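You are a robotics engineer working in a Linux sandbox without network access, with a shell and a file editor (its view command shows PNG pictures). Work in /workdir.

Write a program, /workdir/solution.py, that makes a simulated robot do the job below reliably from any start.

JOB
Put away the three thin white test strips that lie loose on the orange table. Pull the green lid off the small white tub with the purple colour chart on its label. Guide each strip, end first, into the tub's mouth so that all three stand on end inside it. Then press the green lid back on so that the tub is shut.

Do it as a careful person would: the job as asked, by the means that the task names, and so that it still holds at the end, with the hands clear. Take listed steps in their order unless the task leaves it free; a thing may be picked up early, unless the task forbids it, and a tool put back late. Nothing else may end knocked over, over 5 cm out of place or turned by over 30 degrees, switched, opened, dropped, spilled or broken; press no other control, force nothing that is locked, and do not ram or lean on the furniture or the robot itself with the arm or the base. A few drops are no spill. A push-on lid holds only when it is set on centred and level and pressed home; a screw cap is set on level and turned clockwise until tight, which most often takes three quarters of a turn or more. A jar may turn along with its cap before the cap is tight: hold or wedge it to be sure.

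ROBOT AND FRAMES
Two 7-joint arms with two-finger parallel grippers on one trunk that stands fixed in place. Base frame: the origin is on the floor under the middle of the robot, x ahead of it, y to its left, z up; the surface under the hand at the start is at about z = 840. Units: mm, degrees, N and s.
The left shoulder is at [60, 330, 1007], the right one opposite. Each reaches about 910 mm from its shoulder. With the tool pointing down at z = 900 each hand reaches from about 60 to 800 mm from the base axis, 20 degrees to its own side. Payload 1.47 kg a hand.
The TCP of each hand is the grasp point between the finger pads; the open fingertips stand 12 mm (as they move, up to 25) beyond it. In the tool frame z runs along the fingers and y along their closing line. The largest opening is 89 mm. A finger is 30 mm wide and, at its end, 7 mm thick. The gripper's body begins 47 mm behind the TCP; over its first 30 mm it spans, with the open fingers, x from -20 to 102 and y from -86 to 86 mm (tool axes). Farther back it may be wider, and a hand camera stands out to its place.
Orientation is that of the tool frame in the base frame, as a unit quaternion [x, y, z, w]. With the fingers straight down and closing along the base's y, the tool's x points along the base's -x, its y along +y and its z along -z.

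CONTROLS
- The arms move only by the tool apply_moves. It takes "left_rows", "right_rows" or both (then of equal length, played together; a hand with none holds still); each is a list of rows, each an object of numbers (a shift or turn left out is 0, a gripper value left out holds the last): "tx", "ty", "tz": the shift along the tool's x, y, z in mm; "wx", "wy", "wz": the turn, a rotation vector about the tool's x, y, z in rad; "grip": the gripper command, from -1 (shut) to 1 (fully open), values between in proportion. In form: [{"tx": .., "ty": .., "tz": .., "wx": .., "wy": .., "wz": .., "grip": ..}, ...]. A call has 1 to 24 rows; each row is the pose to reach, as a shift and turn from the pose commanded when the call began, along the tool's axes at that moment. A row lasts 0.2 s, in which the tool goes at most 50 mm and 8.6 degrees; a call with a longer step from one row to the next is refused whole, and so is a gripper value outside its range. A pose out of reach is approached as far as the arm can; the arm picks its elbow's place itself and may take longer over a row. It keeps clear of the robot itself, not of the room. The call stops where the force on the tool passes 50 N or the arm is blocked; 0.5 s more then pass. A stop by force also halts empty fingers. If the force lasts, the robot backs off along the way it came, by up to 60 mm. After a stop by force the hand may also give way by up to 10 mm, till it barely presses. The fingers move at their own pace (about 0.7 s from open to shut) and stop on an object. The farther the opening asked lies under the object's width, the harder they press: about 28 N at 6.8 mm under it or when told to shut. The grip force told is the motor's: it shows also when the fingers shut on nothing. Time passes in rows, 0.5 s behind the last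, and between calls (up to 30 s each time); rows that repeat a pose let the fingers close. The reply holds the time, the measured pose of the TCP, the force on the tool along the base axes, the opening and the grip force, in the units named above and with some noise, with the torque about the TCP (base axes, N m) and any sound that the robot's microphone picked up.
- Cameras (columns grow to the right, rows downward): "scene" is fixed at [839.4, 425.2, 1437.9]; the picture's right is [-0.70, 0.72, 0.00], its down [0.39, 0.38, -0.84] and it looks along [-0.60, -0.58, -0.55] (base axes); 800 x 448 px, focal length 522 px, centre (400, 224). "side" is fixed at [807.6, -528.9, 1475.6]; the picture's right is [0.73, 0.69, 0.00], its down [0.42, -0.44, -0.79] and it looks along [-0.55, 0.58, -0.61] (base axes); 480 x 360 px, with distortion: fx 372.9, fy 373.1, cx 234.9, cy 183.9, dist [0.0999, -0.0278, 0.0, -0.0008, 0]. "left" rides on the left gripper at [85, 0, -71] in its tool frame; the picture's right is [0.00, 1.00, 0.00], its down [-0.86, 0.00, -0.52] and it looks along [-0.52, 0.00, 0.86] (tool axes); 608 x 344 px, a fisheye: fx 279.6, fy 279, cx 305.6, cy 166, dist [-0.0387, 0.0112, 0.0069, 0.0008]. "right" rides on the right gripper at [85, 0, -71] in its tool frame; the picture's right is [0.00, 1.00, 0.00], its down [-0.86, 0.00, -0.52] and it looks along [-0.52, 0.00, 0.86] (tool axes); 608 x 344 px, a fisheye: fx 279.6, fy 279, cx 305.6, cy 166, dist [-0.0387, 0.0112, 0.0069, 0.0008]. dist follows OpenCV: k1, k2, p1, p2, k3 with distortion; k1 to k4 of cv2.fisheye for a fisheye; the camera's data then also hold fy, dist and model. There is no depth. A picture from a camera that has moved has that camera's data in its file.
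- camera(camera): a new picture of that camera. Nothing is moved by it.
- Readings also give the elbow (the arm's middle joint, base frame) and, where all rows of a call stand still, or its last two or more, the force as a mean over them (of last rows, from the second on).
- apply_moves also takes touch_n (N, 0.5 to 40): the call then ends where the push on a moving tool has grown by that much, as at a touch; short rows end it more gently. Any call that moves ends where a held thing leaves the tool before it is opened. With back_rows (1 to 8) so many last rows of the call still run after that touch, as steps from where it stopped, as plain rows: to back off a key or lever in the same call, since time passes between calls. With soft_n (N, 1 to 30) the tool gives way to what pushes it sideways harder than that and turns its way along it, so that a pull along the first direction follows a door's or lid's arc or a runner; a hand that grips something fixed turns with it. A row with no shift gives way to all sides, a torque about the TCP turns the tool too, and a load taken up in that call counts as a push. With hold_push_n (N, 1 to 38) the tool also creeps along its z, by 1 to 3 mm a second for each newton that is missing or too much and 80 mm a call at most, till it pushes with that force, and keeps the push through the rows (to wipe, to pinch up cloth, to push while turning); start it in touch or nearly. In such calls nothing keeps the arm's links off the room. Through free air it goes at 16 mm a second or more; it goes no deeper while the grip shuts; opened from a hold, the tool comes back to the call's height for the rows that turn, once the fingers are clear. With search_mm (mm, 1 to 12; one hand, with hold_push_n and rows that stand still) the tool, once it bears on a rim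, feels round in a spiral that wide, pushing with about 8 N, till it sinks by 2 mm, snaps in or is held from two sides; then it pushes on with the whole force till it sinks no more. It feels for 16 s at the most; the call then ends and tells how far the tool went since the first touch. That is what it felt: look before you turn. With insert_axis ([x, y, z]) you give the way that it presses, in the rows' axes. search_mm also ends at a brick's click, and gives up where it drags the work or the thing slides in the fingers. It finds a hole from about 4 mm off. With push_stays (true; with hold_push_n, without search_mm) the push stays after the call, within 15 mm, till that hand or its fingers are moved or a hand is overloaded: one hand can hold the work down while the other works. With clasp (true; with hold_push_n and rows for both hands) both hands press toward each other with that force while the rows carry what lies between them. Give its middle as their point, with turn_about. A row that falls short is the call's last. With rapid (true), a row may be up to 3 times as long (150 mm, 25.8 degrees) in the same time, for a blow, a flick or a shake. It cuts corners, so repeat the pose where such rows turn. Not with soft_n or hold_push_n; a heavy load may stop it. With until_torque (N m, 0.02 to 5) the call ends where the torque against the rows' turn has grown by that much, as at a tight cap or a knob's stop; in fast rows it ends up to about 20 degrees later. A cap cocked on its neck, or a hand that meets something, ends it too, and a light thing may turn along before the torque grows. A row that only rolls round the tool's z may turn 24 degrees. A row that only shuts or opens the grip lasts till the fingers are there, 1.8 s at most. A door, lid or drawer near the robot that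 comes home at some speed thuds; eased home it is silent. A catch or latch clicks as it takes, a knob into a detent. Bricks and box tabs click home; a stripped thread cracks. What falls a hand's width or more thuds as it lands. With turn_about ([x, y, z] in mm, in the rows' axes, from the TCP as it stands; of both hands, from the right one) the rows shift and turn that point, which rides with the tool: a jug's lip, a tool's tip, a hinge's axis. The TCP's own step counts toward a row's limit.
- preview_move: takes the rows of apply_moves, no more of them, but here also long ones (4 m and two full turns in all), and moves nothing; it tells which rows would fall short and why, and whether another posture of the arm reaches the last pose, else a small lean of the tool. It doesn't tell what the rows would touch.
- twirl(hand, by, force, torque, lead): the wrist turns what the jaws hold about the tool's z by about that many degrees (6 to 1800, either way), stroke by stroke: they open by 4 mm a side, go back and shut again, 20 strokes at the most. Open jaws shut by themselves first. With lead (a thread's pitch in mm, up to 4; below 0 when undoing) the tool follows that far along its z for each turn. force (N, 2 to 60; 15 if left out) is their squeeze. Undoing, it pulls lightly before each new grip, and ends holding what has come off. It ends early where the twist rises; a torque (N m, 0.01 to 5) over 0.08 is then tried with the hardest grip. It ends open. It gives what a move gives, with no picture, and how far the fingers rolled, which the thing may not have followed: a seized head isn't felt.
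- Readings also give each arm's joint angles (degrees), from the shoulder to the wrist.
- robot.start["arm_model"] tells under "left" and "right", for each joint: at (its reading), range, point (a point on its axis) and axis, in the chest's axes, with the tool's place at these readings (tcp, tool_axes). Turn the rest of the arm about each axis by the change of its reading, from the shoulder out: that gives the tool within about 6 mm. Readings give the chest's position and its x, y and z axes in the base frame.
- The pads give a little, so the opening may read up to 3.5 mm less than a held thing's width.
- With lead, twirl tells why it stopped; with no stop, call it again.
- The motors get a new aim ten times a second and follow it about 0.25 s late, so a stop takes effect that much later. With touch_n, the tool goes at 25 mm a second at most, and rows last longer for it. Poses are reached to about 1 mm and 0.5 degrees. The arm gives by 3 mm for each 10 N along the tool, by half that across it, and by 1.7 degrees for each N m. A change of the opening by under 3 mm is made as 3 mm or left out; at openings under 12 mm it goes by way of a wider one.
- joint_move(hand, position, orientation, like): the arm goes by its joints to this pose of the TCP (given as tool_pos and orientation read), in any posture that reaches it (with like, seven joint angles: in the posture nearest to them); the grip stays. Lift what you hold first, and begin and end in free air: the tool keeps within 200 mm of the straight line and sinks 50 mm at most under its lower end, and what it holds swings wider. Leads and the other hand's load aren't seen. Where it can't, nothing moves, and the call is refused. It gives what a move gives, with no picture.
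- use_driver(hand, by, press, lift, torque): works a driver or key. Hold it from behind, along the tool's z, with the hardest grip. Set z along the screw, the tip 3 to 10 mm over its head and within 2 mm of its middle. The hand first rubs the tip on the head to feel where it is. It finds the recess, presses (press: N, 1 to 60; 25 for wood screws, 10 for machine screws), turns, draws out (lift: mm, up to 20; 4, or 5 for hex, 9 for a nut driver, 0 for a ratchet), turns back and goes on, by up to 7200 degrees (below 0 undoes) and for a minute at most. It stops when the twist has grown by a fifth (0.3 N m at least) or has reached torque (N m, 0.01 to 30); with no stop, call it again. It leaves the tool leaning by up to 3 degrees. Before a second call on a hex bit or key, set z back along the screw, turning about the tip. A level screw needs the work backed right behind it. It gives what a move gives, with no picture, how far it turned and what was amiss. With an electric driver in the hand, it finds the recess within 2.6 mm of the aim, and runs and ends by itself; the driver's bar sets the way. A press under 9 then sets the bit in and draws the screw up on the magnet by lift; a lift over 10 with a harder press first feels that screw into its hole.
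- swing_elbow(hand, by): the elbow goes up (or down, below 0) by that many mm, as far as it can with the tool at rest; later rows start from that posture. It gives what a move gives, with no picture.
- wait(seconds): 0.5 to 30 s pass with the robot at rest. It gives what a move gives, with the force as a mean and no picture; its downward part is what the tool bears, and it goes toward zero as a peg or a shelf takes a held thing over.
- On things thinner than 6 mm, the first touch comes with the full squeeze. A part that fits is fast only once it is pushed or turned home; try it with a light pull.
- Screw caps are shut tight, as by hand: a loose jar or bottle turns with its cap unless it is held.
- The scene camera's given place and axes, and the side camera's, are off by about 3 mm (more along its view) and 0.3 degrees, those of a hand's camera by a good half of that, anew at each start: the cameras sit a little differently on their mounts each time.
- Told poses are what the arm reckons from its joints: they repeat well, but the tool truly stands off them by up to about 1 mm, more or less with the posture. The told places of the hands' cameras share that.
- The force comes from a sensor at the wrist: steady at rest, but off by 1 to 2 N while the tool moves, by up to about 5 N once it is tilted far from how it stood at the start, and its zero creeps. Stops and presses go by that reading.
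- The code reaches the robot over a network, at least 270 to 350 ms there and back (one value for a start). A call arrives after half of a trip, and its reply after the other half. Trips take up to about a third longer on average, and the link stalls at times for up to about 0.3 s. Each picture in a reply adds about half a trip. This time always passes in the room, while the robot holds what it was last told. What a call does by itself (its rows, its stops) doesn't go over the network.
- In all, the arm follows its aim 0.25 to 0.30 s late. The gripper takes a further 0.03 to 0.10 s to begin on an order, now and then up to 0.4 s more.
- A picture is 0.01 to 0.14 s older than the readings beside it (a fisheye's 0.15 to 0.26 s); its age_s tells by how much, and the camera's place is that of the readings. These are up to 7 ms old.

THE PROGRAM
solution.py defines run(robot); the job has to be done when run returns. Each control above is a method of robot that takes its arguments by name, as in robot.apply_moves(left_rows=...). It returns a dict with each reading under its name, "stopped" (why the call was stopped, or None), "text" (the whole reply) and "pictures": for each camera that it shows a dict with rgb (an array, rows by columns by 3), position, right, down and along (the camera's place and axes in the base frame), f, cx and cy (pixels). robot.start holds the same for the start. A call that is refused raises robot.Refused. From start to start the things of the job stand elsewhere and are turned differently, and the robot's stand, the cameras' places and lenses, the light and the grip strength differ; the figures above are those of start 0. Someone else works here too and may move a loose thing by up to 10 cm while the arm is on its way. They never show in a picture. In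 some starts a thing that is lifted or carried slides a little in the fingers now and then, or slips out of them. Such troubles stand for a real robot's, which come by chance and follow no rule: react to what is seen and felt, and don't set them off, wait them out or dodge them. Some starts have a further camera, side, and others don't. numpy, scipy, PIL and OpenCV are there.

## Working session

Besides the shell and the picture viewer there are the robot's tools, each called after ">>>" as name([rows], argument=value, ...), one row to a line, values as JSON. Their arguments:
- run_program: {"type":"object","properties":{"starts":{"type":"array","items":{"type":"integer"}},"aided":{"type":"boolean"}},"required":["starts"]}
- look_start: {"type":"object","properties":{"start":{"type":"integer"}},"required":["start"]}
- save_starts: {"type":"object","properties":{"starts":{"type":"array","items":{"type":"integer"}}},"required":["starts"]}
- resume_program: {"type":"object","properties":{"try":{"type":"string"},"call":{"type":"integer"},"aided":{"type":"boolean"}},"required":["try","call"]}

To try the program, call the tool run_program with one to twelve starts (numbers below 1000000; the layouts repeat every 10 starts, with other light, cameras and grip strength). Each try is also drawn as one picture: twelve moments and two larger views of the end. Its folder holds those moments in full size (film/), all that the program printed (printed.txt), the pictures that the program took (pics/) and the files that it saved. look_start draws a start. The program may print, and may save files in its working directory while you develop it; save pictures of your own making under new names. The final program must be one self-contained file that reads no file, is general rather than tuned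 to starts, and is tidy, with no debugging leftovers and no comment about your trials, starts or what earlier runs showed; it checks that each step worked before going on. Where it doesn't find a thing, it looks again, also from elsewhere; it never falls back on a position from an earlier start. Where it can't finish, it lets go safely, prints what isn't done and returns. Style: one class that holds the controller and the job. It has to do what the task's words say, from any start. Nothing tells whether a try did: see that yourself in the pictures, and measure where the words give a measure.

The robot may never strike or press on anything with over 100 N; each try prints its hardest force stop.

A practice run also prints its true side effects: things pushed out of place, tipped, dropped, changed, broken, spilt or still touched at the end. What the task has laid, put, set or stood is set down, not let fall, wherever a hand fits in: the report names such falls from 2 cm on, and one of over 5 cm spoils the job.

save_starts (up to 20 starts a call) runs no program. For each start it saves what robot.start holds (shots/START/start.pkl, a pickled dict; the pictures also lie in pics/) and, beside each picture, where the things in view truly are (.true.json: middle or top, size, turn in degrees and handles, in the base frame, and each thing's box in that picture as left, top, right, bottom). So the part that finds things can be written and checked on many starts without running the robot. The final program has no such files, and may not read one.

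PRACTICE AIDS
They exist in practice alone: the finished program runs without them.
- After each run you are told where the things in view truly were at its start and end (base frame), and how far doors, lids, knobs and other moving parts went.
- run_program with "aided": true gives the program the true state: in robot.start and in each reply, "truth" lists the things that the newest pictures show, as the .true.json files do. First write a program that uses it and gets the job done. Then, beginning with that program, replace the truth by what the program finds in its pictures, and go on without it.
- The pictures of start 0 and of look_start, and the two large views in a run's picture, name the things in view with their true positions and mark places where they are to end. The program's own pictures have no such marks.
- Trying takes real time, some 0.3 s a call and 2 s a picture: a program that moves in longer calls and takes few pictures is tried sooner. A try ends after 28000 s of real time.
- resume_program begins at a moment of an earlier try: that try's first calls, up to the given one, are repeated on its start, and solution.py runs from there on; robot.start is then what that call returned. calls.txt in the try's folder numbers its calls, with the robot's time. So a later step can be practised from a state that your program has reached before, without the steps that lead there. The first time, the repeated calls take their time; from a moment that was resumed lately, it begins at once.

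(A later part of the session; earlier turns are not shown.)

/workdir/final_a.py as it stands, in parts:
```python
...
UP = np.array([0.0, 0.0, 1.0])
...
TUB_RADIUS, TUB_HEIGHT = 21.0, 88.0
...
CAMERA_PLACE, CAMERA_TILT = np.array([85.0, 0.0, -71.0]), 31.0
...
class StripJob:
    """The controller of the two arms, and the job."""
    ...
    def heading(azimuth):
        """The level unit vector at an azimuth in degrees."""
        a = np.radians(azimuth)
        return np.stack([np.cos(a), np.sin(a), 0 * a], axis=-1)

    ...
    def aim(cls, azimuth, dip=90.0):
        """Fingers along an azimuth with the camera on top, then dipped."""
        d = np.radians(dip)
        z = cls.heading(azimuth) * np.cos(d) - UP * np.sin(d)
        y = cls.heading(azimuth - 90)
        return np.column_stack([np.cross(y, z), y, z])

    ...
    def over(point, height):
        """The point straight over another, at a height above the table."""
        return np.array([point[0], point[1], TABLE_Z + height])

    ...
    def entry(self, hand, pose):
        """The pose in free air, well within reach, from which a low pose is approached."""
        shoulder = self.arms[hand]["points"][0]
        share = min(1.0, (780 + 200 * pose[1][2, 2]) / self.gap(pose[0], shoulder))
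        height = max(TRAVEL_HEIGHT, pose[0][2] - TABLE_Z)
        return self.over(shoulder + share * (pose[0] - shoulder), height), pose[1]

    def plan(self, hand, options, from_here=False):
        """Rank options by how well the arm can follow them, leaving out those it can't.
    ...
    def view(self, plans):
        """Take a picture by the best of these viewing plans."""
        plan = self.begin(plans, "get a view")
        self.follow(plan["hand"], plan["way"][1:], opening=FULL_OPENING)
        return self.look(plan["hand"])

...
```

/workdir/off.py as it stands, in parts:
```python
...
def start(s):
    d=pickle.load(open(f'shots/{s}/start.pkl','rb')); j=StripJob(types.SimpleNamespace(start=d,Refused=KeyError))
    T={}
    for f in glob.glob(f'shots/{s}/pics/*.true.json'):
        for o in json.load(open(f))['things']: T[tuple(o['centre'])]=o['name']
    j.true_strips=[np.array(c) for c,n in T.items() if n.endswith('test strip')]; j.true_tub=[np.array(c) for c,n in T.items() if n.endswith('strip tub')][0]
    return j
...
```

```bash
cd /workdir && for s in 74 75 77; do echo == $s; tail -46 runs/038_start$s/calls.txt | head -12; done; grep -n "    def " solution.py | sed -n 1,60p; sed -n 54,100p solution.py
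```

```text
== 74
166 384.3 s apply_moves
167 385.9 s apply_moves
168 391.5 s joint_move
169 393.1 s apply_moves
170 394.5 s apply_moves
171 397.9 s joint_move
172 399.9 s apply_moves
173 400.3 s camera
174 400.9 s camera
175 410.3 s joint_move
176 410.8 s camera
177 412.8 s apply_moves
== 75
122 287.8 s apply_moves
123 289.3 s apply_moves
124 294.9 s joint_move
125 296.4 s apply_moves
126 297.7 s apply_moves
127 301.2 s joint_move
128 303.1 s apply_moves
129 303.5 s camera
130 304.0 s camera
131 312.8 s joint_move
132 313.1 s camera
133 315.0 s apply_moves
== 77
123 266.9 s apply_moves
124 272.4 s joint_move
125 273.8 s apply_moves
126 275.4 s apply_moves
127 279.1 s joint_move
128 280.9 s apply_moves
129 281.2 s camera
130 281.7 s camera
131 289.1 s joint_move
132 289.4 s camera
133 291.4 s apply_moves
134 291.7 s camera
57:    def __init__(self, robot):
86:    def heading(azimuth):
92:    def azimuth(vector):
96:    def aim(cls, azimuth, dip=90.0):
104:    def lattice(spans, step):
110:    def over(point, height):
115:    def gap(a, b):
120:    def plane_grid(middle, spans, cell, z=0.0):
127:    def between(first, last, shares):
133:    def subdivide(self, way, step, turn):
143:    def apart(first, last):
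150:    def read_arm_model(self, hand):
162:    def forward(self, hand, joints):
174:    def inverse(self, hand, positions, rotations, joints, steps, free=1.0):
189:    def balls(self, hand, joints):
200:    def hand_points(opening):
211:    def map_value(self, chart, points):
216:    def obstacles(self, but=None):
224:    def clutter_cost(self, points, radii=0.0):
231:    def crowding(self, way, opening, but=None, load=()):
241:    def entry(self, hand, pose):
248:    def plan(self, hand, options, from_here=False):
302:    def arm_gap(self, first, second, meet=None):
315:    def pose(self, hand, state=None):
320:    def joints(self, hand):
323:    def opening(self, hand):
326:    def force(self, hand):
329:    def play(self, hand, poses, opening=None, **options):
362:    def follow(self, hand, way, speed=200.0, opening=None, touch=None):
370:    def move(self, hand, position, **options):
373:    def shift(self, hand, offset, **options):
376:    def grip(self, hand, opening):
380:    def rise(self, hand):
387:    def swing(self, hand, pose, joints):
401:    def begin(self, plans, purpose):
403:        def cost(plan):
414:    def park(self, hand):
425:    def view_plans(self, hand, target, distance, sights):
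438:    def view(self, plans):
446:    def prepare(self, hand, picture, state=None):
465:    def look(self, hand):
470:    def project(picture, points):
481:    def pixel_values(image, pixels):
484:    def sample(self, picture, layer, points):
487:    def best_shift(self, score, spans, steps):
496:    def calibrate(self, hand, pictures):
519:        def contrast(shifts, step):
531:    def chart_table(self, pictures):
554:    def find_edge(self, pictures, near, length, spans):
559:        def contrast(shifts, step):
571:    def fit_cylinder(self, pictures, thing, top, spans, steps):
580:        def step_up(picture, inner, outer):
586:        def contrast(shifts, step):
601:    def match_lid(self, picture, height, near=None):
614:    def find_lid(self, pictures, height, near=None):
626:    def find_mouth(self, pictures, spans):
638:    def find_tub(self, pictures):
653:    def trace_strip(self, picture, centre, azimuth):
697:    def find_strips(self, pictures, near=None):
735:    def find_held_strip(self, picture, hand):
class StripJob:
    """The controller of the two arms, and the job."""

    def __init__(self, robot):
        self.robot = robot
        self.state = robot.start
        self.troubles = RuntimeError, robot.Refused
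        self.arms = {hand: self.read_arm_model(hand) for hand in HANDS}
        self.commanded = {hand: self.pose(hand) for hand in HANDS}
        self.mount = {hand: CAMERA_PLACE for hand in HANDS}
        self.parked = {hand: False for hand in HANDS}
        self.way_back = {hand: [] for hand in HANDS}   # to where a load is set down
        self.way_out = {hand: [] for hand in HANDS}    # from there into free air
        self.begun, self.failed = [], []               # the plans of this step, and of failed ones
        self.setbacks = 0                              # steps that have failed in a row
        self.heard = ""

        self.cells = self.plane_grid(MAP_MIDDLE, MAP_SPANS, MAP_CELL)
        self.bare = np.zeros(self.cells.shape[:2], bool)
        self.to_edge = self.to_clutter = np.zeros(self.bare.shape)
        self.edge, self.outward = None, 180.0          # a point of the near edge, its normal
        self.tub = None
        self.lid = None                                # its place while it lies on the table
        self.hold = None                               # the plan by which the tub was last held
        self.covered = self.shut = self.lid_upright = True
        self.strips = []
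        self.dismissed = []                            # places where no strip could be had
        self.inside = 0

    # -------------------------------------------------------------- geometry

    @staticmethod
    def heading(azimuth):
        """The level unit vector at an azimuth in degrees."""
        a = np.radians(azimuth)
        return np.stack([np.cos(a), np.sin(a), 0 * a], axis=-1)

    @staticmethod
    def azimuth(vector):
        return np.degrees(np.arctan2(vector[..., 1], vector[..., 0]))

    @classmethod
    def aim(cls, azimuth, dip=90.0):
        """Fingers along an azimuth with the camera on top, then dipped."""
        d = np.radians(dip)
        z = cls.heading(azimuth) * np.cos(d) - UP * np.sin(d)
        y = cls.heading(azimuth - 90)
```

```bash
cd /workdir && cmp solution.py final_a.py && echo final_in_place; sed -n 1,53p solution.py; sed -n 380,468p solution.py; sed -n '/def survey/,/^    def [a-z_]*(self.*xxxx/p' solution.py | head -60
```

```text
final_in_place
"""Put three loose test strips into their tub and shut it again.

One hand holds the tub from the side while the other pulls the lid off and lays
it down. A strip that stands on its long edge is pinched at one end from above;
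one that lies flat is slid part way over the table's edge and taken by its faces.
It is swung upright and lowered into the tub while the other hand's camera
watches. The lid is then set back on the held tub and pressed home. The table is
surveyed before every step, so whatever has moved or slipped is found afresh.

Lengths are in mm, forces in N, and a pose is a (position, rotation matrix) pair
in the base frame.
"""
import itertools

import cv2
import numpy as np
from scipy import ndimage
from scipy.spatial.distance import cdist
from scipy.spatial.transform import Rotation

HANDS = ("left", "right")
OTHER = {"left": "right", "right": "left"}
SIDE = {"left": 1, "right": -1}
UP = np.array([0.0, 0.0, 1.0])

TABLE_Z = 840.0
STRIP_LENGTH, STRIP_WIDTH, STRIP_COUNT = 75.0, 5.0, 3
TUB_RADIUS, TUB_HEIGHT = 21.0, 88.0
LID_RADIUS, LID_HEIGHT, LID_BEVEL = 23.4, 13.0, 1.2
SHUT_HEIGHT = 91.0

SHOULDER_RADIUS = 110.0    # room that the hands leave round the shoulders' columns
ARM_GIVE = 0.9             # the most that an arm gives for each N that it presses
FULL_OPENING = 89.0
FINGER_TIP = 25.0          # how far the shut fingers reach beyond the TCP
FINGER_HALF = 15.0         # half the width of a finger
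CAMERA_PLACE, CAMERA_TILT = np.array([85.0, 0.0, -71.0]), 31.0
BITE = 10.0                # length of strip between the pads
STRIP_TIP = np.array([BITE - STRIP_LENGTH - FINGER_HALF, 0.0, FINGER_TIP - 4])
OVERHANG = 24.0            # length of a flat strip that is slid over the table's edge
SLIDE_LOOK = 80.0          # fingertips over a strip that is looked at between slides
SLIDE_TURN = 0.4           # degrees that a strip follows a turn, for each mm that it is slid
WIDE = 70.0                # opening that passes the tub or the lid
LID_GRIP = 10.5            # TCP over the top of a held lid
LID_CARRY = 135.0          # TCP over the table while the lid is carried
TRAVEL_HEIGHT = 220.0      # TCP over the table, for moves by the joints

MOST_STEPS, MOST_SETBACKS = 40, 12

MAP_MIDDLE, MAP_SPANS, MAP_CELL = (550.0, 0.0), (400.0, 660.0), 2.0
LOW_CLUTTER, TALL_CLUTTER = 100.0, 280.0   # likely and possible heights of other things


    def rise(self, hand):
        """Leave the table upwards, into free air."""
        position, rotation = self.commanded[hand]
        if position[2] < TABLE_Z + TRAVEL_HEIGHT - 10:
            clear = self.over(position, max(130.0, position[2] - TABLE_Z)), rotation
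            self.follow(hand, [clear, self.entry(hand, clear)])

    def swing(self, hand, pose, joints):
        """Go by the joints through free air; False if the robot finds no way."""
        try:
            self.state = self.robot.joint_move(
                hand=hand, position=pose[0].tolist(), like=np.degrees(joints).tolist(),
                orientation=Rotation.from_matrix(pose[1]).as_quat().tolist())
        except self.robot.Refused:
            return False
        distance, angle = self.apart(self.pose(hand), pose)
        arrived = not self.state["stopped"] and distance < 3 and angle < 2
        self.commanded[hand] = pose if arrived else self.pose(hand)
        self.parked[hand] = False
        return arrived

    def begin(self, plans, purpose):
        """Bring a hand to the first pose of the best plan, shunning those that have failed."""
        def cost(plan):
            return plan["cost"] + sum(np.abs(plan["track"][k] - failed["track"][k]).max() < 0.15
                                      for failed in self.failed for k in (0, -1))

        for plan in sorted(plans, key=cost)[:6]:
            self.rise(plan["hand"])
            if self.swing(plan["hand"], plan["way"][0], plan["track"][0]):
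                self.begun.append(plan)
                return plan
        raise RuntimeError("found no way to " + purpose)

    def park(self, hand):
        """Take a hand, open, up to its own side, from where it overlooks the table."""
        if not self.parked[hand]:
            place = self.arms[hand]["points"][0] + [280, 40 * SIDE[hand], 0]
            homes = [dict(way=[(self.over(place, height), self.aim(120 * SIDE[hand], 110))] * 2,
                          cost=height) for height in (370, 385, 400)]
            self.begin(self.plan(hand, homes), "park")
            if self.opening(hand) < FULL_OPENING - 2:
                self.grip(hand, FULL_OPENING)
            self.parked[hand] = True

    def view_plans(self, hand, target, distance, sights):
        """Plans that point a hand's camera at a target; a sight is (bearing, elevation, cost)."""
        options = []
        for bearing, elevation, cost in sights:
            e = np.radians(elevation)
            camera = target + distance * (np.cos(e) * self.heading(bearing) + np.sin(e) * UP)
            for rotation in (self.aim(bearing + 180, elevation - CAMERA_TILT + 6),
                             self.aim(bearing, 186 - elevation - CAMERA_TILT)):
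                pose = camera - rotation @ CAMERA_PLACE, rotation
                options.append(dict(way=[self.entry(hand, pose), pose], bearing=bearing,
                                    cost=cost + self.crowding([pose], FULL_OPENING)))
        return self.plan(hand, options)

    def view(self, plans):
        """Take a picture by the best of these viewing plans."""
        plan = self.begin(plans, "get a view")
        self.follow(plan["hand"], plan["way"][1:], opening=FULL_OPENING)
        return self.look(plan["hand"])

    # -------------------------------------------------------------- pictures

    def prepare(self, hand, picture, state=None):
        """Correct a picture's camera place and add its colour maps."""
        position, rotation = self.pose(hand, state)
        rgb = picture["rgb"].astype(np.float32)
        r, g, b = cv2.split(rgb)
        orange = (r > 1.45 * g) & (r > 1.6 * b) & (r > 60) & (g - b < 0.4 * (r - b))
        wood = np.median(rgb[orange], axis=0) if orange.any() else np.array([2.0, 1.0, 1.0])
        grey_share = (wood[1] + wood[2]) / (2 * wood[0])
        pale = ((g + b) / 2 - grey_share * r) / ((1 - grey_share) * wood[0])
        blue = 0.72 * b * wood[1] / wood[2]        # the table's hue tells the colour cast
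        return dict(
            picture,
            position=position + rotation @ self.mount[hand],
            orange=orange.astype(np.float32),
            pale=pale.astype(np.float32),
            green=np.clip(((g - np.maximum(r, blue)) / (g + 25) - 0.03) / 0.15, 0, 1),
            white=(rgb.min(axis=2) / wood[0]).astype(np.float32),
            bright=(rgb.max(axis=2) / wood[0]).astype(np.float32))

    def look(self, hand):
        reply = self.robot.camera(camera=hand)
        return self.prepare(hand, reply["pictures"][hand])

    def survey(self):
        """Find the tub, the lid and the loose strips.

        It looks from more places while any of them is missing, and after repeated setbacks.
        """
        pictures, strips = [self.look(hand) for hand in HANDS], []
        new, further = pictures[:], self.further_views()
        while new:
            self.chart_table(new)
            tub, self.covered = self.find_tub(pictures)
            self.tub = self.tub if tub is None else tub
            self.lid = None if self.covered else self.find_lid(pictures, LID_HEIGHT)
            self.chart_table([])
            strips += [strip for strip in self.find_strips(new)
                       if self.doubts(strip) < (3 if self.inside < STRIP_COUNT else 1)
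                       and all(self.gap(strip["centre"], s["centre"]) > 14 for s in strips)]
            self.strips = sorted(strips, key=self.doubts)
            if (tub is not None and (self.covered or self.lid is not None)
                    and len(strips) + self.inside >= STRIP_COUNT and len(pictures) > self.setbacks):
                break
            new = list(itertools.islice(further, 1))
            pictures += new
        self.stand_back()
        if tub is None:
            raise RuntimeError("the tub is not in sight")

    def check_tub(self, picture):
        """Update the tub's place from a close picture; it must still be about where it was."""
        place = (self.find_lid([picture], SHUT_HEIGHT, self.tub) if self.covered
                 else self.find_mouth([picture], [20]))
        if place is None or self.gap(place, self.tub) > 15:
            raise RuntimeError("the tub is not where it was")
        self.tub = place

    # ------------------------------------------------------- the tub and lid

    def hold_way(self, hand, azimuth):
        """From free air down beside the tub, then forward until the fingers flank it."""
        rotation, ahead = self.aim(azimuth, 10), self.heading(azimuth)
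        grasp = self.over(self.tub, 54) - 13 * ahead
        ready = grasp - 70 * ahead + 10 * UP, rotation
        return [self.entry(hand, ready), ready, (grasp, rotation)]

    def down_way(self, hand, place, azimuth, heights):
        """From free air straight down over a place, fingers first."""
        way = [(self.over(place, height), self.aim(azimuth)) for height in heights]
        return [self.entry(hand, way[0])] + way

    def plan_lid_work(self, lid_options):
        """Plans for one hand to hold the tub, each with its partner's plan for the lid."""
        pairs = []
        for holder in HANDS:
            options = []
            for azimuth in range(-180, 180, 15):
                way = self.hold_way(holder, azimuth)
                options.append(dict(way=way, azimuth=azimuth, cost=self.crowding(way[:2], WIDE)
                                    + self.crowding(way[1:], WIDE, but="tub")))
            holds = {hold["azimuth"]: hold for hold in self.plan(holder, options)}
            options = [dict(option, azimuth=azimuth) for azimuth in holds
                       for option in lid_options(OTHER[holder], azimuth)]
```

```bash
cd /workdir && head -n -2 final_a.py > inspect_tub.py && cat >> inspect_tub.py <<'EOF'
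def run(robot):
    job = StripJob(robot)
    if robot.start["time_s"] < 1:
        return job.run()
    truth = [t for cam in ("scene", "left") for t in robot.camera(camera=cam)["truth"]]
    print(truth[:2])
    tub = next(t for t in truth if t["name"].endswith("strip tub"))
    job.tub = job.over(np.array(tub.get("middle", tub.get("top")), float), 0.0)
    target = job.over(job.tub, TUB_HEIGHT)
    for bearing in (-30, 90, 200):
        e = np.radians(80)
        camera = target + 165 * (np.cos(e) * job.heading(bearing) + np.sin(e) * UP)
        options = []
        for azimuth in range(-180, 180, 20):
            rotation = job.aim(azimuth, 65)
            pose = camera - rotation @ CAMERA_PLACE, rotation
            options.append(dict(way=[job.entry("left", pose), pose], cost=0.0))
        job.view(job.plan("left", options))
        for t in robot.camera(camera="left")["truth"]:
            if "strip" in t["name"]:
                print(bearing, t)
EOF
python3 -c "
import json,glob
f=sorted(glob.glob('shots/*/pics/*.true.json'))[0]; print(str(json.load(open(f)))[:700])"; cp inspect_tub.py solution.py; tail -30 solution.py | head -8
```

```text
{'time_s': 0.0, 'things': [{'name': 'chlorine strip tub', 'centre': [432.0, 51.0, 884.0], 'size': [42.0, 42.0, 88.0], 'yaw': -18.0, 'tilt': 0, 'foot_top_z': [840.0, 928.0], 'box': [226, 103, 259, 135]}, {'name': 'chlorine test strip', 'centre': [464.0, 123.0, 842.0], 'size': [5.0, 13.0, 74.0], 'yaw': -10.0, 'tilt': 90, 'foot_top_z': [840.0, 845.0], 'box': [269, 129, 315, 138]}, {'name': 'chlorine test strip', 'centre': [484.0, -117.0, 842.0], 'size': [5.0, 13.0, 74.0], 'yaw': 170.0, 'tilt': 90, 'foot_top_z': [840.0, 845.0], 'box': [145, 143, 180, 151]}, {'name': 'chlorine test strip', 'centre': [504.0, -227.0, 842.0], 'size':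 [5.0, 13.0, 74.0], 'yaw': -10.0, 'tilt': 90, 'foot_top_z': [840.0,
        missing = max(STRIP_COUNT - self.inside, len(self.strips))
        if missing:
            print(f"Not done: {missing} of the strips may not be in the tub.")
        if not (self.shut and self.covered):
            print("Not done: the lid is not pressed home.")
        elif not missing:
            print("Done: the strips stand in the tub and it is shut.")
```

```bash
cd /workdir && sed -i 's/tub.get("middle", tub.get("top"))/tub["centre"]/' inspect_tub.py && cp inspect_tub.py solution.py && python3 -m py_compile solution.py && tail -22 solution.py
```

```text
def run(robot):
    job = StripJob(robot)
    if robot.start["time_s"] < 1:
        return job.run()
    truth = [t for cam in ("scene", "left") for t in robot.camera(camera=cam)["truth"]]
    print(truth[:2])
    tub = next(t for t in truth if t["name"].endswith("strip tub"))
    job.tub = job.over(np.array(tub["centre"], float), 0.0)
    target = job.over(job.tub, TUB_HEIGHT)
    for bearing in (-30, 90, 200):
        e = np.radians(80)
        camera = target + 165 * (np.cos(e) * job.heading(bearing) + np.sin(e) * UP)
        options = []
        for azimuth in range(-180, 180, 20):
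            rotation = job.aim(azimuth, 65)
            pose = camera - rotation @ CAMERA_PLACE, rotation
            options.append(dict(way=[job.entry("left", pose), pose], cost=0.0))
        job.view(job.plan("left", options))
        for t in robot.camera(camera="left")["truth"]:
            if "strip" in t["name"]:
                print(bearing, t)
```

>>> resume_program(try="038_start74", call=174, aided=true)

```text
start 74: the program ran to its end; ended at 421 s after 16 calls; force stops 0; side effects: none; picture: runs/039_start74/film.png
truly, at the start (base frame, mm): chlorine strip tub middle [457.0, 150.0, 884.0], turned 166.0 degrees; chlorine test strip middle [464.0, 223.0, 842.0], turned -10.0 degrees; chlorine test strip middle [484.0, -17.0, 842.0], turned 170.0 degrees; chlorine test strip middle [504.0, -127.0, 842.0], turned -10.0 degrees; chlorine strip tub lid middle [457.0, 150.0, 924.0], turned 166.0 degrees; sample cell middle [650.0, 70.0, 872.0], turned -90.0 degrees; grout brush middle [664.0, 198.0, 848.0], turned -90.0 degrees
truly, at the end (base frame, mm): chlorine strip tub middle [456.0, 151.0, 884.0], turned 167.0 degrees; chlorine test strip middle [460.0, 147.0, 878.0], turned -33.0 degrees; chlorine test strip middle [464.0, 150.0, 880.0], turned 32.0 degrees; chlorine test strip middle [447.0, 145.0, 881.0], turned 174.0 degrees; sample cell middle [650.0, 70.0, 872.0], turned -90.0 degrees; sample cell middle [662.0, 32.0, 872.0], turned -90.0 degrees; chlorine strip tub lid middle [442.0, 331.0, 846.0], turned 167.0 degrees; sample cell middle [674.0, -6.0, 872.0], turned -90.0 degrees; grout brush middle [664.0, 198.0, 848.0], turned -90.0 degrees; lab beaker middle [660.0, -110.0, 887.0], turned -90.0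 degrees; biofilm spray trigger middle [660.0, -423.0, 1065.0], turned to -0.0 degrees (shut 0.0, open 20.0); scrubbing brush middle [650.0, 383.0, 882.0], turned -86.0 degrees; biofilm spray middle [660.0, -460.0, 975.0], turned -90.0 degrees; tile sample middle [850.0, 150.0, 849.0], turned -88.0 degrees
truly, parts that move: biofilm spray trigger turns from 0 (shut) to 20 (open) degrees: -0 at the start, -0 to -0 on the way, -0 at the end; power key slides from 0 (shut) to 2 (open) mm: -0 at the start, -0 to -0 on the way, -0 at the end; zero key slides from 0 (shut) to 2 (open) mm: -0 at the start, -0 to -0 on the way, -0 at the end; read key slides from 0 (shut) to 2 (open) mm: -0 at the start, -0 to -0 on the way, -0 at the end; meter hood turns from 0 (shut) to 105 (open) degrees: -0 at the start, -0 to -0 on the way, -0 at the end
0, 42.0, 88.0], 'yaw': 167.0, 'tilt': 0, 'foot_top_z': [840.0, 928.0]}, {'name': 'chlorine test strip', 'centre': [460.0, 147.0, 878.0], 'size': [5.0, 13.0, 74.0], 'yaw': -33.0, 'tilt': 165, 'foot_top_z': [841.0, 916.0]}]
-30 {'name': 'chlorine strip tub', 'centre': [456.0, 151.0, 884.0], 'size': [42.0, 42.0, 88.0], 'yaw': 167.0, 'tilt': 0, 'foot_top_z': [840.0, 928.0]}
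-30 {'name': 'chlorine test strip', 'centre': [460.0, 147.0, 878.0], 'size': [5.0, 13.0, 74.0], 'yaw': -33.0, 'tilt': 165, 'foot_top_z': [841.0, 916.0]}
-30 {'name': 'chlorine test strip', 'centre': [464.0, 150.0, 880.0], 'size': [5.0, 13.0, 74.0], 'yaw': 32.0, 'tilt': 7, 'foot_top_z': [842.0, 918.0]}
-30 {'name': 'chlorine test strip', 'centre': [447.0, 145.0, 881.0], 'size': [5.0, 13.0, 74.0], 'yaw': 174.0, 'tilt': 23, 'foot_top_z': [844.0, 917.0]}
-30 {'name': 'chlorine strip tub lid', 'centre': [442.0, 331.0, 846.0], 'size': [48.0, 47.0, 13.0], 'yaw': 167.0, 'tilt': 0, 'foot_top_z': [840.0, 853.0]}
90 {'name': 'chlorine strip tub', 'centre': [456.0, 151.0, 884.0], 'size': [42.0, 42.0, 88.0], 'yaw': 167.0, 'tilt': 0, 'foot_top_z': [840.0, 928.0]}
90 {'name': 'chlorine test strip', 'centre': [460.0, 147.0, 878.0], 'size': [5.0, 13.0, 74.0], 'yaw': -33.0, 'tilt': 165, 'foot_top_z': [841.0, 916.0]}
90 {'name': 'chlorine test strip', 'centre': [464.0, 150.0, 880.0], 'size': [5.0, 13.0, 74.0], 'yaw': 32.0, 'tilt': 7, 'foot_top_z': [842.0, 918.0]}
90 {'name': 'chlorine test strip', 'centre': [447.0, 145.0, 881.0], 'size': [5.0, 13.0, 74.0], 'yaw': 174.0, 'tilt': 23, 'foot_top_z': [844.0, 917.0]}
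90 {'name': 'chlorine strip tub lid', 'centre': [442.0, 331.0, 846.0], 'size': [48.0, 47.0, 13.0], 'yaw': 167.0, 'tilt': 0, 'foot_top_z': [840.0, 853.0]}
200 {'name': 'chlorine strip tub', 'centre': [456.0, 151.0, 884.0], 'size': [42.0, 42.0, 88.0], 'yaw': 167.0, 'tilt': 0, 'foot_top_z': [840.0, 928.0]}
200 {'name': 'chlorine test strip', 'centre': [460.0, 147.0, 878.0], 'size': [5.0, 13.0, 74.0], 'yaw': -33.0, 'tilt': 165, 'foot_top_z': [841.0, 916.0]}
200 {'name': 'chlorine test strip', 'centre': [464.0, 150.0, 880.0], 'size': [5.0, 13.0, 74.0], 'yaw': 32.0, 'tilt': 7, 'foot_top_z': [842.0, 918.0]}
200 {'name': 'chlorine test strip', 'centre': [447.0, 145.0, 881.0], 'size': [5.0, 13.0, 74.0], 'yaw': 174.0, 'tilt': 23, 'foot_top_z': [844.0, 917.0]}
200 {'name': 'chlorine strip tub lid', 'centre': [442.0, 331.0, 846.0], 'size': [48.0, 47.0, 13.0], 'yaw': 167.0, 'tilt': 0, 'foot_top_z': [840.0, 853.0]}
```

>>> resume_program(try="038_start75", call=130, aided=true)

```text
start 75: the program ran to its end; ended at 321 s after 16 calls; force stops 0; side effects: none; picture: runs/040_start75/film.png
truly, at the start (base frame, mm): chlorine strip tub middle [360.0, 186.0, 884.0], turned -45.0 degrees; chlorine test strip middle [464.0, 123.0, 842.0], turned -10.0 degrees; chlorine test strip middle [484.0, -117.0, 842.0], turned 170.0 degrees; chlorine test strip middle [504.0, -227.0, 842.0], turned -10.0 degrees; chlorine strip tub lid middle [360.0, 186.0, 924.0], turned -45.0 degrees; sample cell middle [650.0, -30.0, 872.0], turned -90.0 degrees; sample cell middle [662.0, -68.0, 872.0], turned -90.0 degrees; sample cell middle [674.0, -106.0, 872.0], turned -90.0 degrees; scrubbing brush middle [650.0, 283.0, 882.0], turned -86.0 degrees; lab beaker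 middle [660.0, -210.0, 887.0], turned -90.0 degrees
truly, at the end (base frame, mm): chlorine strip tub middle [359.0, 186.0, 884.0], turned -45.0 degrees; chlorine test strip middle [358.0, 189.0, 878.0], turned -71.0 degrees; chlorine test strip middle [362.0, 187.0, 878.0], turned 26.0 degrees; chlorine test strip middle [362.0, 181.0, 880.0], turned 0.0 degrees; chlorine strip tub lid middle [457.0, 288.0, 846.0], turned -45.0 degrees; grout brush middle [664.0, 98.0, 848.0], turned -90.0 degrees; scrubbing brush middle [650.0, 283.0, 882.0], turned -86.0 degrees; sample cell middle [650.0, -30.0, 872.0], turned -90.0 degrees; biofilm spray trigger middle [660.0, -523.0, 1065.0], turned to -0.0 degrees (shut 0.0, open 20.0); sample cell middle [662.0, -68.0, 872.0], turned -90.0 degrees; sample cell middle [674.0, -106.0, 872.0], turned -90.0 degrees
truly, parts that move: biofilm spray trigger turns from 0 (shut) to 20 (open) degrees: -0 at the start, -0 to -0 on the way, -0 at the end; power key slides from 0 (shut) to 2 (open) mm: -0 at the start, -0 to -0 on the way, -0 at the end; zero key slides from 0 (shut) to 2 (open) mm: -0 at the start, -0 to -0 on the way, -0 at the end; read key slides from 0 (shut) to 2 (open) mm: -0 at the start, -0 to -0 on the way, -0 at the end; meter hood turns from 0 (shut) to 105 (open) degrees: -0 at the start, -0 to -0 on the way, -0 at the end
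[42.0, 42.0, 88.0], 'yaw': -45.0, 'tilt': 0, 'foot_top_z': [840.0, 928.0]}, {'name': 'chlorine test strip', 'centre': [358.0, 189.0, 878.0], 'size': [5.0, 13.0, 74.0], 'yaw': -71.0, 'tilt': 35, 'foot_top_z': [844.0, 912.0]}]
-30 {'name': 'chlorine strip tub', 'centre': [359.0, 186.0, 884.0], 'size': [42.0, 42.0, 88.0], 'yaw': -45.0, 'tilt': 0, 'foot_top_z': [840.0, 928.0]}
-30 {'name': 'chlorine test strip', 'centre': [358.0, 189.0, 878.0], 'size': [5.0, 13.0, 74.0], 'yaw': -71.0, 'tilt': 35, 'foot_top_z': [844.0, 912.0]}
-30 {'name': 'chlorine test strip', 'centre': [362.0, 187.0, 878.0], 'size': [5.0, 13.0, 74.0], 'yaw': 26.0, 'tilt': 163, 'foot_top_z': [840.0, 915.0]}
-30 {'name': 'chlorine test strip', 'centre': [362.0, 181.0, 880.0], 'size': [5.0, 13.0, 74.0], 'yaw': 0.0, 'tilt': 15, 'foot_top_z': [843.0, 917.0]}
-30 {'name': 'chlorine strip tub lid', 'centre': [457.0, 288.0, 846.0], 'size': [48.0, 47.0, 13.0], 'yaw': -45.0, 'tilt': 0, 'foot_top_z': [840.0, 853.0]}
90 {'name': 'chlorine strip tub', 'centre': [359.0, 186.0, 884.0], 'size': [42.0, 42.0, 88.0], 'yaw': -45.0, 'tilt': 0, 'foot_top_z': [840.0, 928.0]}
90 {'name': 'chlorine test strip', 'centre': [358.0, 189.0, 878.0], 'size': [5.0, 13.0, 74.0], 'yaw': -71.0, 'tilt': 35, 'foot_top_z': [844.0, 912.0]}
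90 {'name': 'chlorine test strip', 'centre': [362.0, 187.0, 878.0], 'size': [5.0, 13.0, 74.0], 'yaw': 26.0, 'tilt': 163, 'foot_top_z': [840.0, 915.0]}
90 {'name': 'chlorine test strip', 'centre': [362.0, 181.0, 880.0], 'size': [5.0, 13.0, 74.0], 'yaw': 0.0, 'tilt': 15, 'foot_top_z': [843.0, 917.0]}
90 {'name': 'chlorine strip tub lid', 'centre': [457.0, 288.0, 846.0], 'size': [48.0, 47.0, 13.0], 'yaw': -45.0, 'tilt': 0, 'foot_top_z': [840.0, 853.0]}
200 {'name': 'chlorine strip tub', 'centre': [359.0, 186.0, 884.0], 'size': [42.0, 42.0, 88.0], 'yaw': -45.0, 'tilt': 0, 'foot_top_z': [840.0, 928.0]}
200 {'name': 'chlorine test strip', 'centre': [358.0, 189.0, 878.0], 'size': [5.0, 13.0, 74.0], 'yaw': -71.0, 'tilt': 35, 'foot_top_z': [844.0, 912.0]}
200 {'name': 'chlorine test strip', 'centre': [362.0, 187.0, 878.0], 'size': [5.0, 13.0, 74.0], 'yaw': 26.0, 'tilt': 163, 'foot_top_z': [840.0, 915.0]}
200 {'name': 'chlorine test strip', 'centre': [362.0, 181.0, 880.0], 'size': [5.0, 13.0, 74.0], 'yaw': 0.0, 'tilt': 15, 'foot_top_z': [843.0, 917.0]}
200 {'name': 'chlorine strip tub lid', 'centre': [457.0, 288.0, 846.0], 'size': [48.0, 47.0, 13.0], 'yaw': -45.0, 'tilt': 0, 'foot_top_z': [840.0, 853.0]}
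```

>>> resume_program(try="038_start77", call=130, aided=true)

```text
start 77: the program ran to its end; ended at 299 s after 16 calls; force stops 0; side effects: none; picture: runs/041_start77/film.png
truly, at the start (base frame, mm): chlorine strip tub middle [568.0, 258.0, 884.0], turned -9.0 degrees; chlorine test strip middle [464.0, 173.0, 842.0], turned -10.0 degrees; chlorine test strip middle [484.0, -67.0, 842.0], turned 170.0 degrees; chlorine test strip middle [504.0, -177.0, 842.0], turned -10.0 degrees; sample cell middle [650.0, 20.0, 872.0], turned -90.0 degrees; chlorine strip tub lid middle [568.0, 258.0, 924.0], turned -9.0 degrees; sample cell middle [662.0, -18.0, 872.0], turned -90.0 degrees
truly, at the end (base frame, mm): chlorine strip tub middle [568.0, 258.0, 884.0], turned -9.0 degrees; chlorine test strip middle [572.0, 264.0, 880.0], turned -48.0 degrees; chlorine test strip middle [567.0, 265.0, 880.0], turned -24.0 degrees; chlorine test strip middle [567.0, 260.0, 879.0], turned 53.0 degrees; grout brush middle [664.0, 148.0, 848.0], turned -90.0 degrees; scrubbing brush middle [650.0, 333.0, 882.0], turned -86.0 degrees; sample cell middle [650.0, 20.0, 872.0], turned -90.0 degrees; chlorine strip tub lid middle [508.0, 429.0, 846.0], turned -9.0 degrees; sample cell middle [662.0, -18.0, 872.0], turned -90.0 degrees; sample cell middle [674.0, -56.0, 872.0], turned -90.0 degrees; biofilm spray trigger middle [660.0, -473.0, 1065.0], turned to -0.0 degrees (shut 0.0, open 20.0); tile sample middle [850.0, 100.0, 849.0], turned -88.0 degrees; concrete sample middle [850.0, 320.0, 852.0], turned -92.0 degrees; sponge middle [670.0, 540.0, 856.0]; lab beaker middle [660.0, -160.0, 887.0], turned -90.0 degrees; biofilm spray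 middle [660.0, -510.0, 975.0], turned -90.0 degrees
truly, parts that move: biofilm spray trigger turns from 0 (shut) to 20 (open) degrees: -0 at the start, -0 to -0 on the way, -0 at the end; power key slides from 0 (shut) to 2 (open) mm: -0 at the start, -0 to -0 on the way, -0 at the end; zero key slides from 0 (shut) to 2 (open) mm: -0 at the start, -0 to -0 on the way, -0 at the end; read key slides from 0 (shut) to 2 (open) mm: -0 at the start, -0 to -0 on the way, -0 at the end; meter hood turns from 0 (shut) to 105 (open) degrees: -0 at the start, -0 to -0 on the way, -0 at the end
 [42.0, 42.0, 88.0], 'yaw': -9.0, 'tilt': 0, 'foot_top_z': [840.0, 928.0]}, {'name': 'chlorine test strip', 'centre': [572.0, 264.0, 880.0], 'size': [5.0, 13.0, 74.0], 'yaw': -48.0, 'tilt': 25, 'foot_top_z': [844.0, 917.0]}]
-30 {'name': 'chlorine strip tub', 'centre': [568.0, 258.0, 884.0], 'size': [42.0, 42.0, 88.0], 'yaw': -9.0, 'tilt': 0, 'foot_top_z': [840.0, 928.0]}
-30 {'name': 'chlorine test strip', 'centre': [572.0, 264.0, 880.0], 'size': [5.0, 13.0, 74.0], 'yaw': -48.0, 'tilt': 25, 'foot_top_z': [844.0, 917.0]}
-30 {'name': 'chlorine test strip', 'centre': [567.0, 265.0, 880.0], 'size': [5.0, 13.0, 74.0], 'yaw': -24.0, 'tilt': 153, 'foot_top_z': [844.0, 916.0]}
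-30 {'name': 'chlorine test strip', 'centre': [567.0, 260.0, 879.0], 'size': [5.0, 13.0, 74.0], 'yaw': 53.0, 'tilt': 31, 'foot_top_z': [844.0, 914.0]}
-30 {'name': 'chlorine strip tub lid', 'centre': [508.0, 429.0, 846.0], 'size': [48.0, 47.0, 13.0], 'yaw': -9.0, 'tilt': 0, 'foot_top_z': [840.0, 853.0]}
90 {'name': 'chlorine strip tub', 'centre': [568.0, 258.0, 884.0], 'size': [42.0, 42.0, 88.0], 'yaw': -9.0, 'tilt': 0, 'foot_top_z': [840.0, 928.0]}
90 {'name': 'chlorine test strip', 'centre': [572.0, 264.0, 880.0], 'size': [5.0, 13.0, 74.0], 'yaw': -48.0, 'tilt': 25, 'foot_top_z': [844.0, 917.0]}
90 {'name': 'chlorine test strip', 'centre': [567.0, 265.0, 880.0], 'size': [5.0, 13.0, 74.0], 'yaw': -24.0, 'tilt': 153, 'foot_top_z': [844.0, 916.0]}
90 {'name': 'chlorine test strip', 'centre': [567.0, 260.0, 879.0], 'size': [5.0, 13.0, 74.0], 'yaw': 53.0, 'tilt': 31, 'foot_top_z': [844.0, 914.0]}
90 {'name': 'chlorine strip tub lid', 'centre': [508.0, 429.0, 846.0], 'size': [48.0, 47.0, 13.0], 'yaw': -9.0, 'tilt': 0, 'foot_top_z': [840.0, 853.0]}
200 {'name': 'chlorine strip tub', 'centre': [568.0, 258.0, 884.0], 'size': [42.0, 42.0, 88.0], 'yaw': -9.0, 'tilt': 0, 'foot_top_z': [840.0, 928.0]}
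200 {'name': 'chlorine test strip', 'centre': [572.0, 264.0, 880.0], 'size': [5.0, 13.0, 74.0], 'yaw': -48.0, 'tilt': 25, 'foot_top_z': [844.0, 917.0]}
200 {'name': 'chlorine test strip', 'centre': [567.0, 265.0, 880.0], 'size': [5.0, 13.0, 74.0], 'yaw': -24.0, 'tilt': 153, 'foot_top_z': [844.0, 916.0]}
200 {'name': 'chlorine test strip', 'centre': [567.0, 260.0, 879.0], 'size': [5.0, 13.0, 74.0], 'yaw': 53.0, 'tilt': 31, 'foot_top_z': [844.0, 914.0]}
200 {'name': 'chlorine strip tub lid', 'centre': [508.0, 429.0, 846.0], 'size': [48.0, 47.0, 13.0], 'yaw': -9.0, 'tilt': 0, 'foot_top_z': [840.0, 853.0]}
```

```bash
cd /workdir && cp final_a.py solution.py && cmp solution.py runs/038_start79/solution.py && echo "restored: identical to the file tried on starts 70-79" && grep -cE "truth|imwrite|pickle|DEV" solution.py; tail -3 solution.py
```

```text
restored: identical to the file tried on starts 70-79
0

def run(robot):
    StripJob(robot).run()
```

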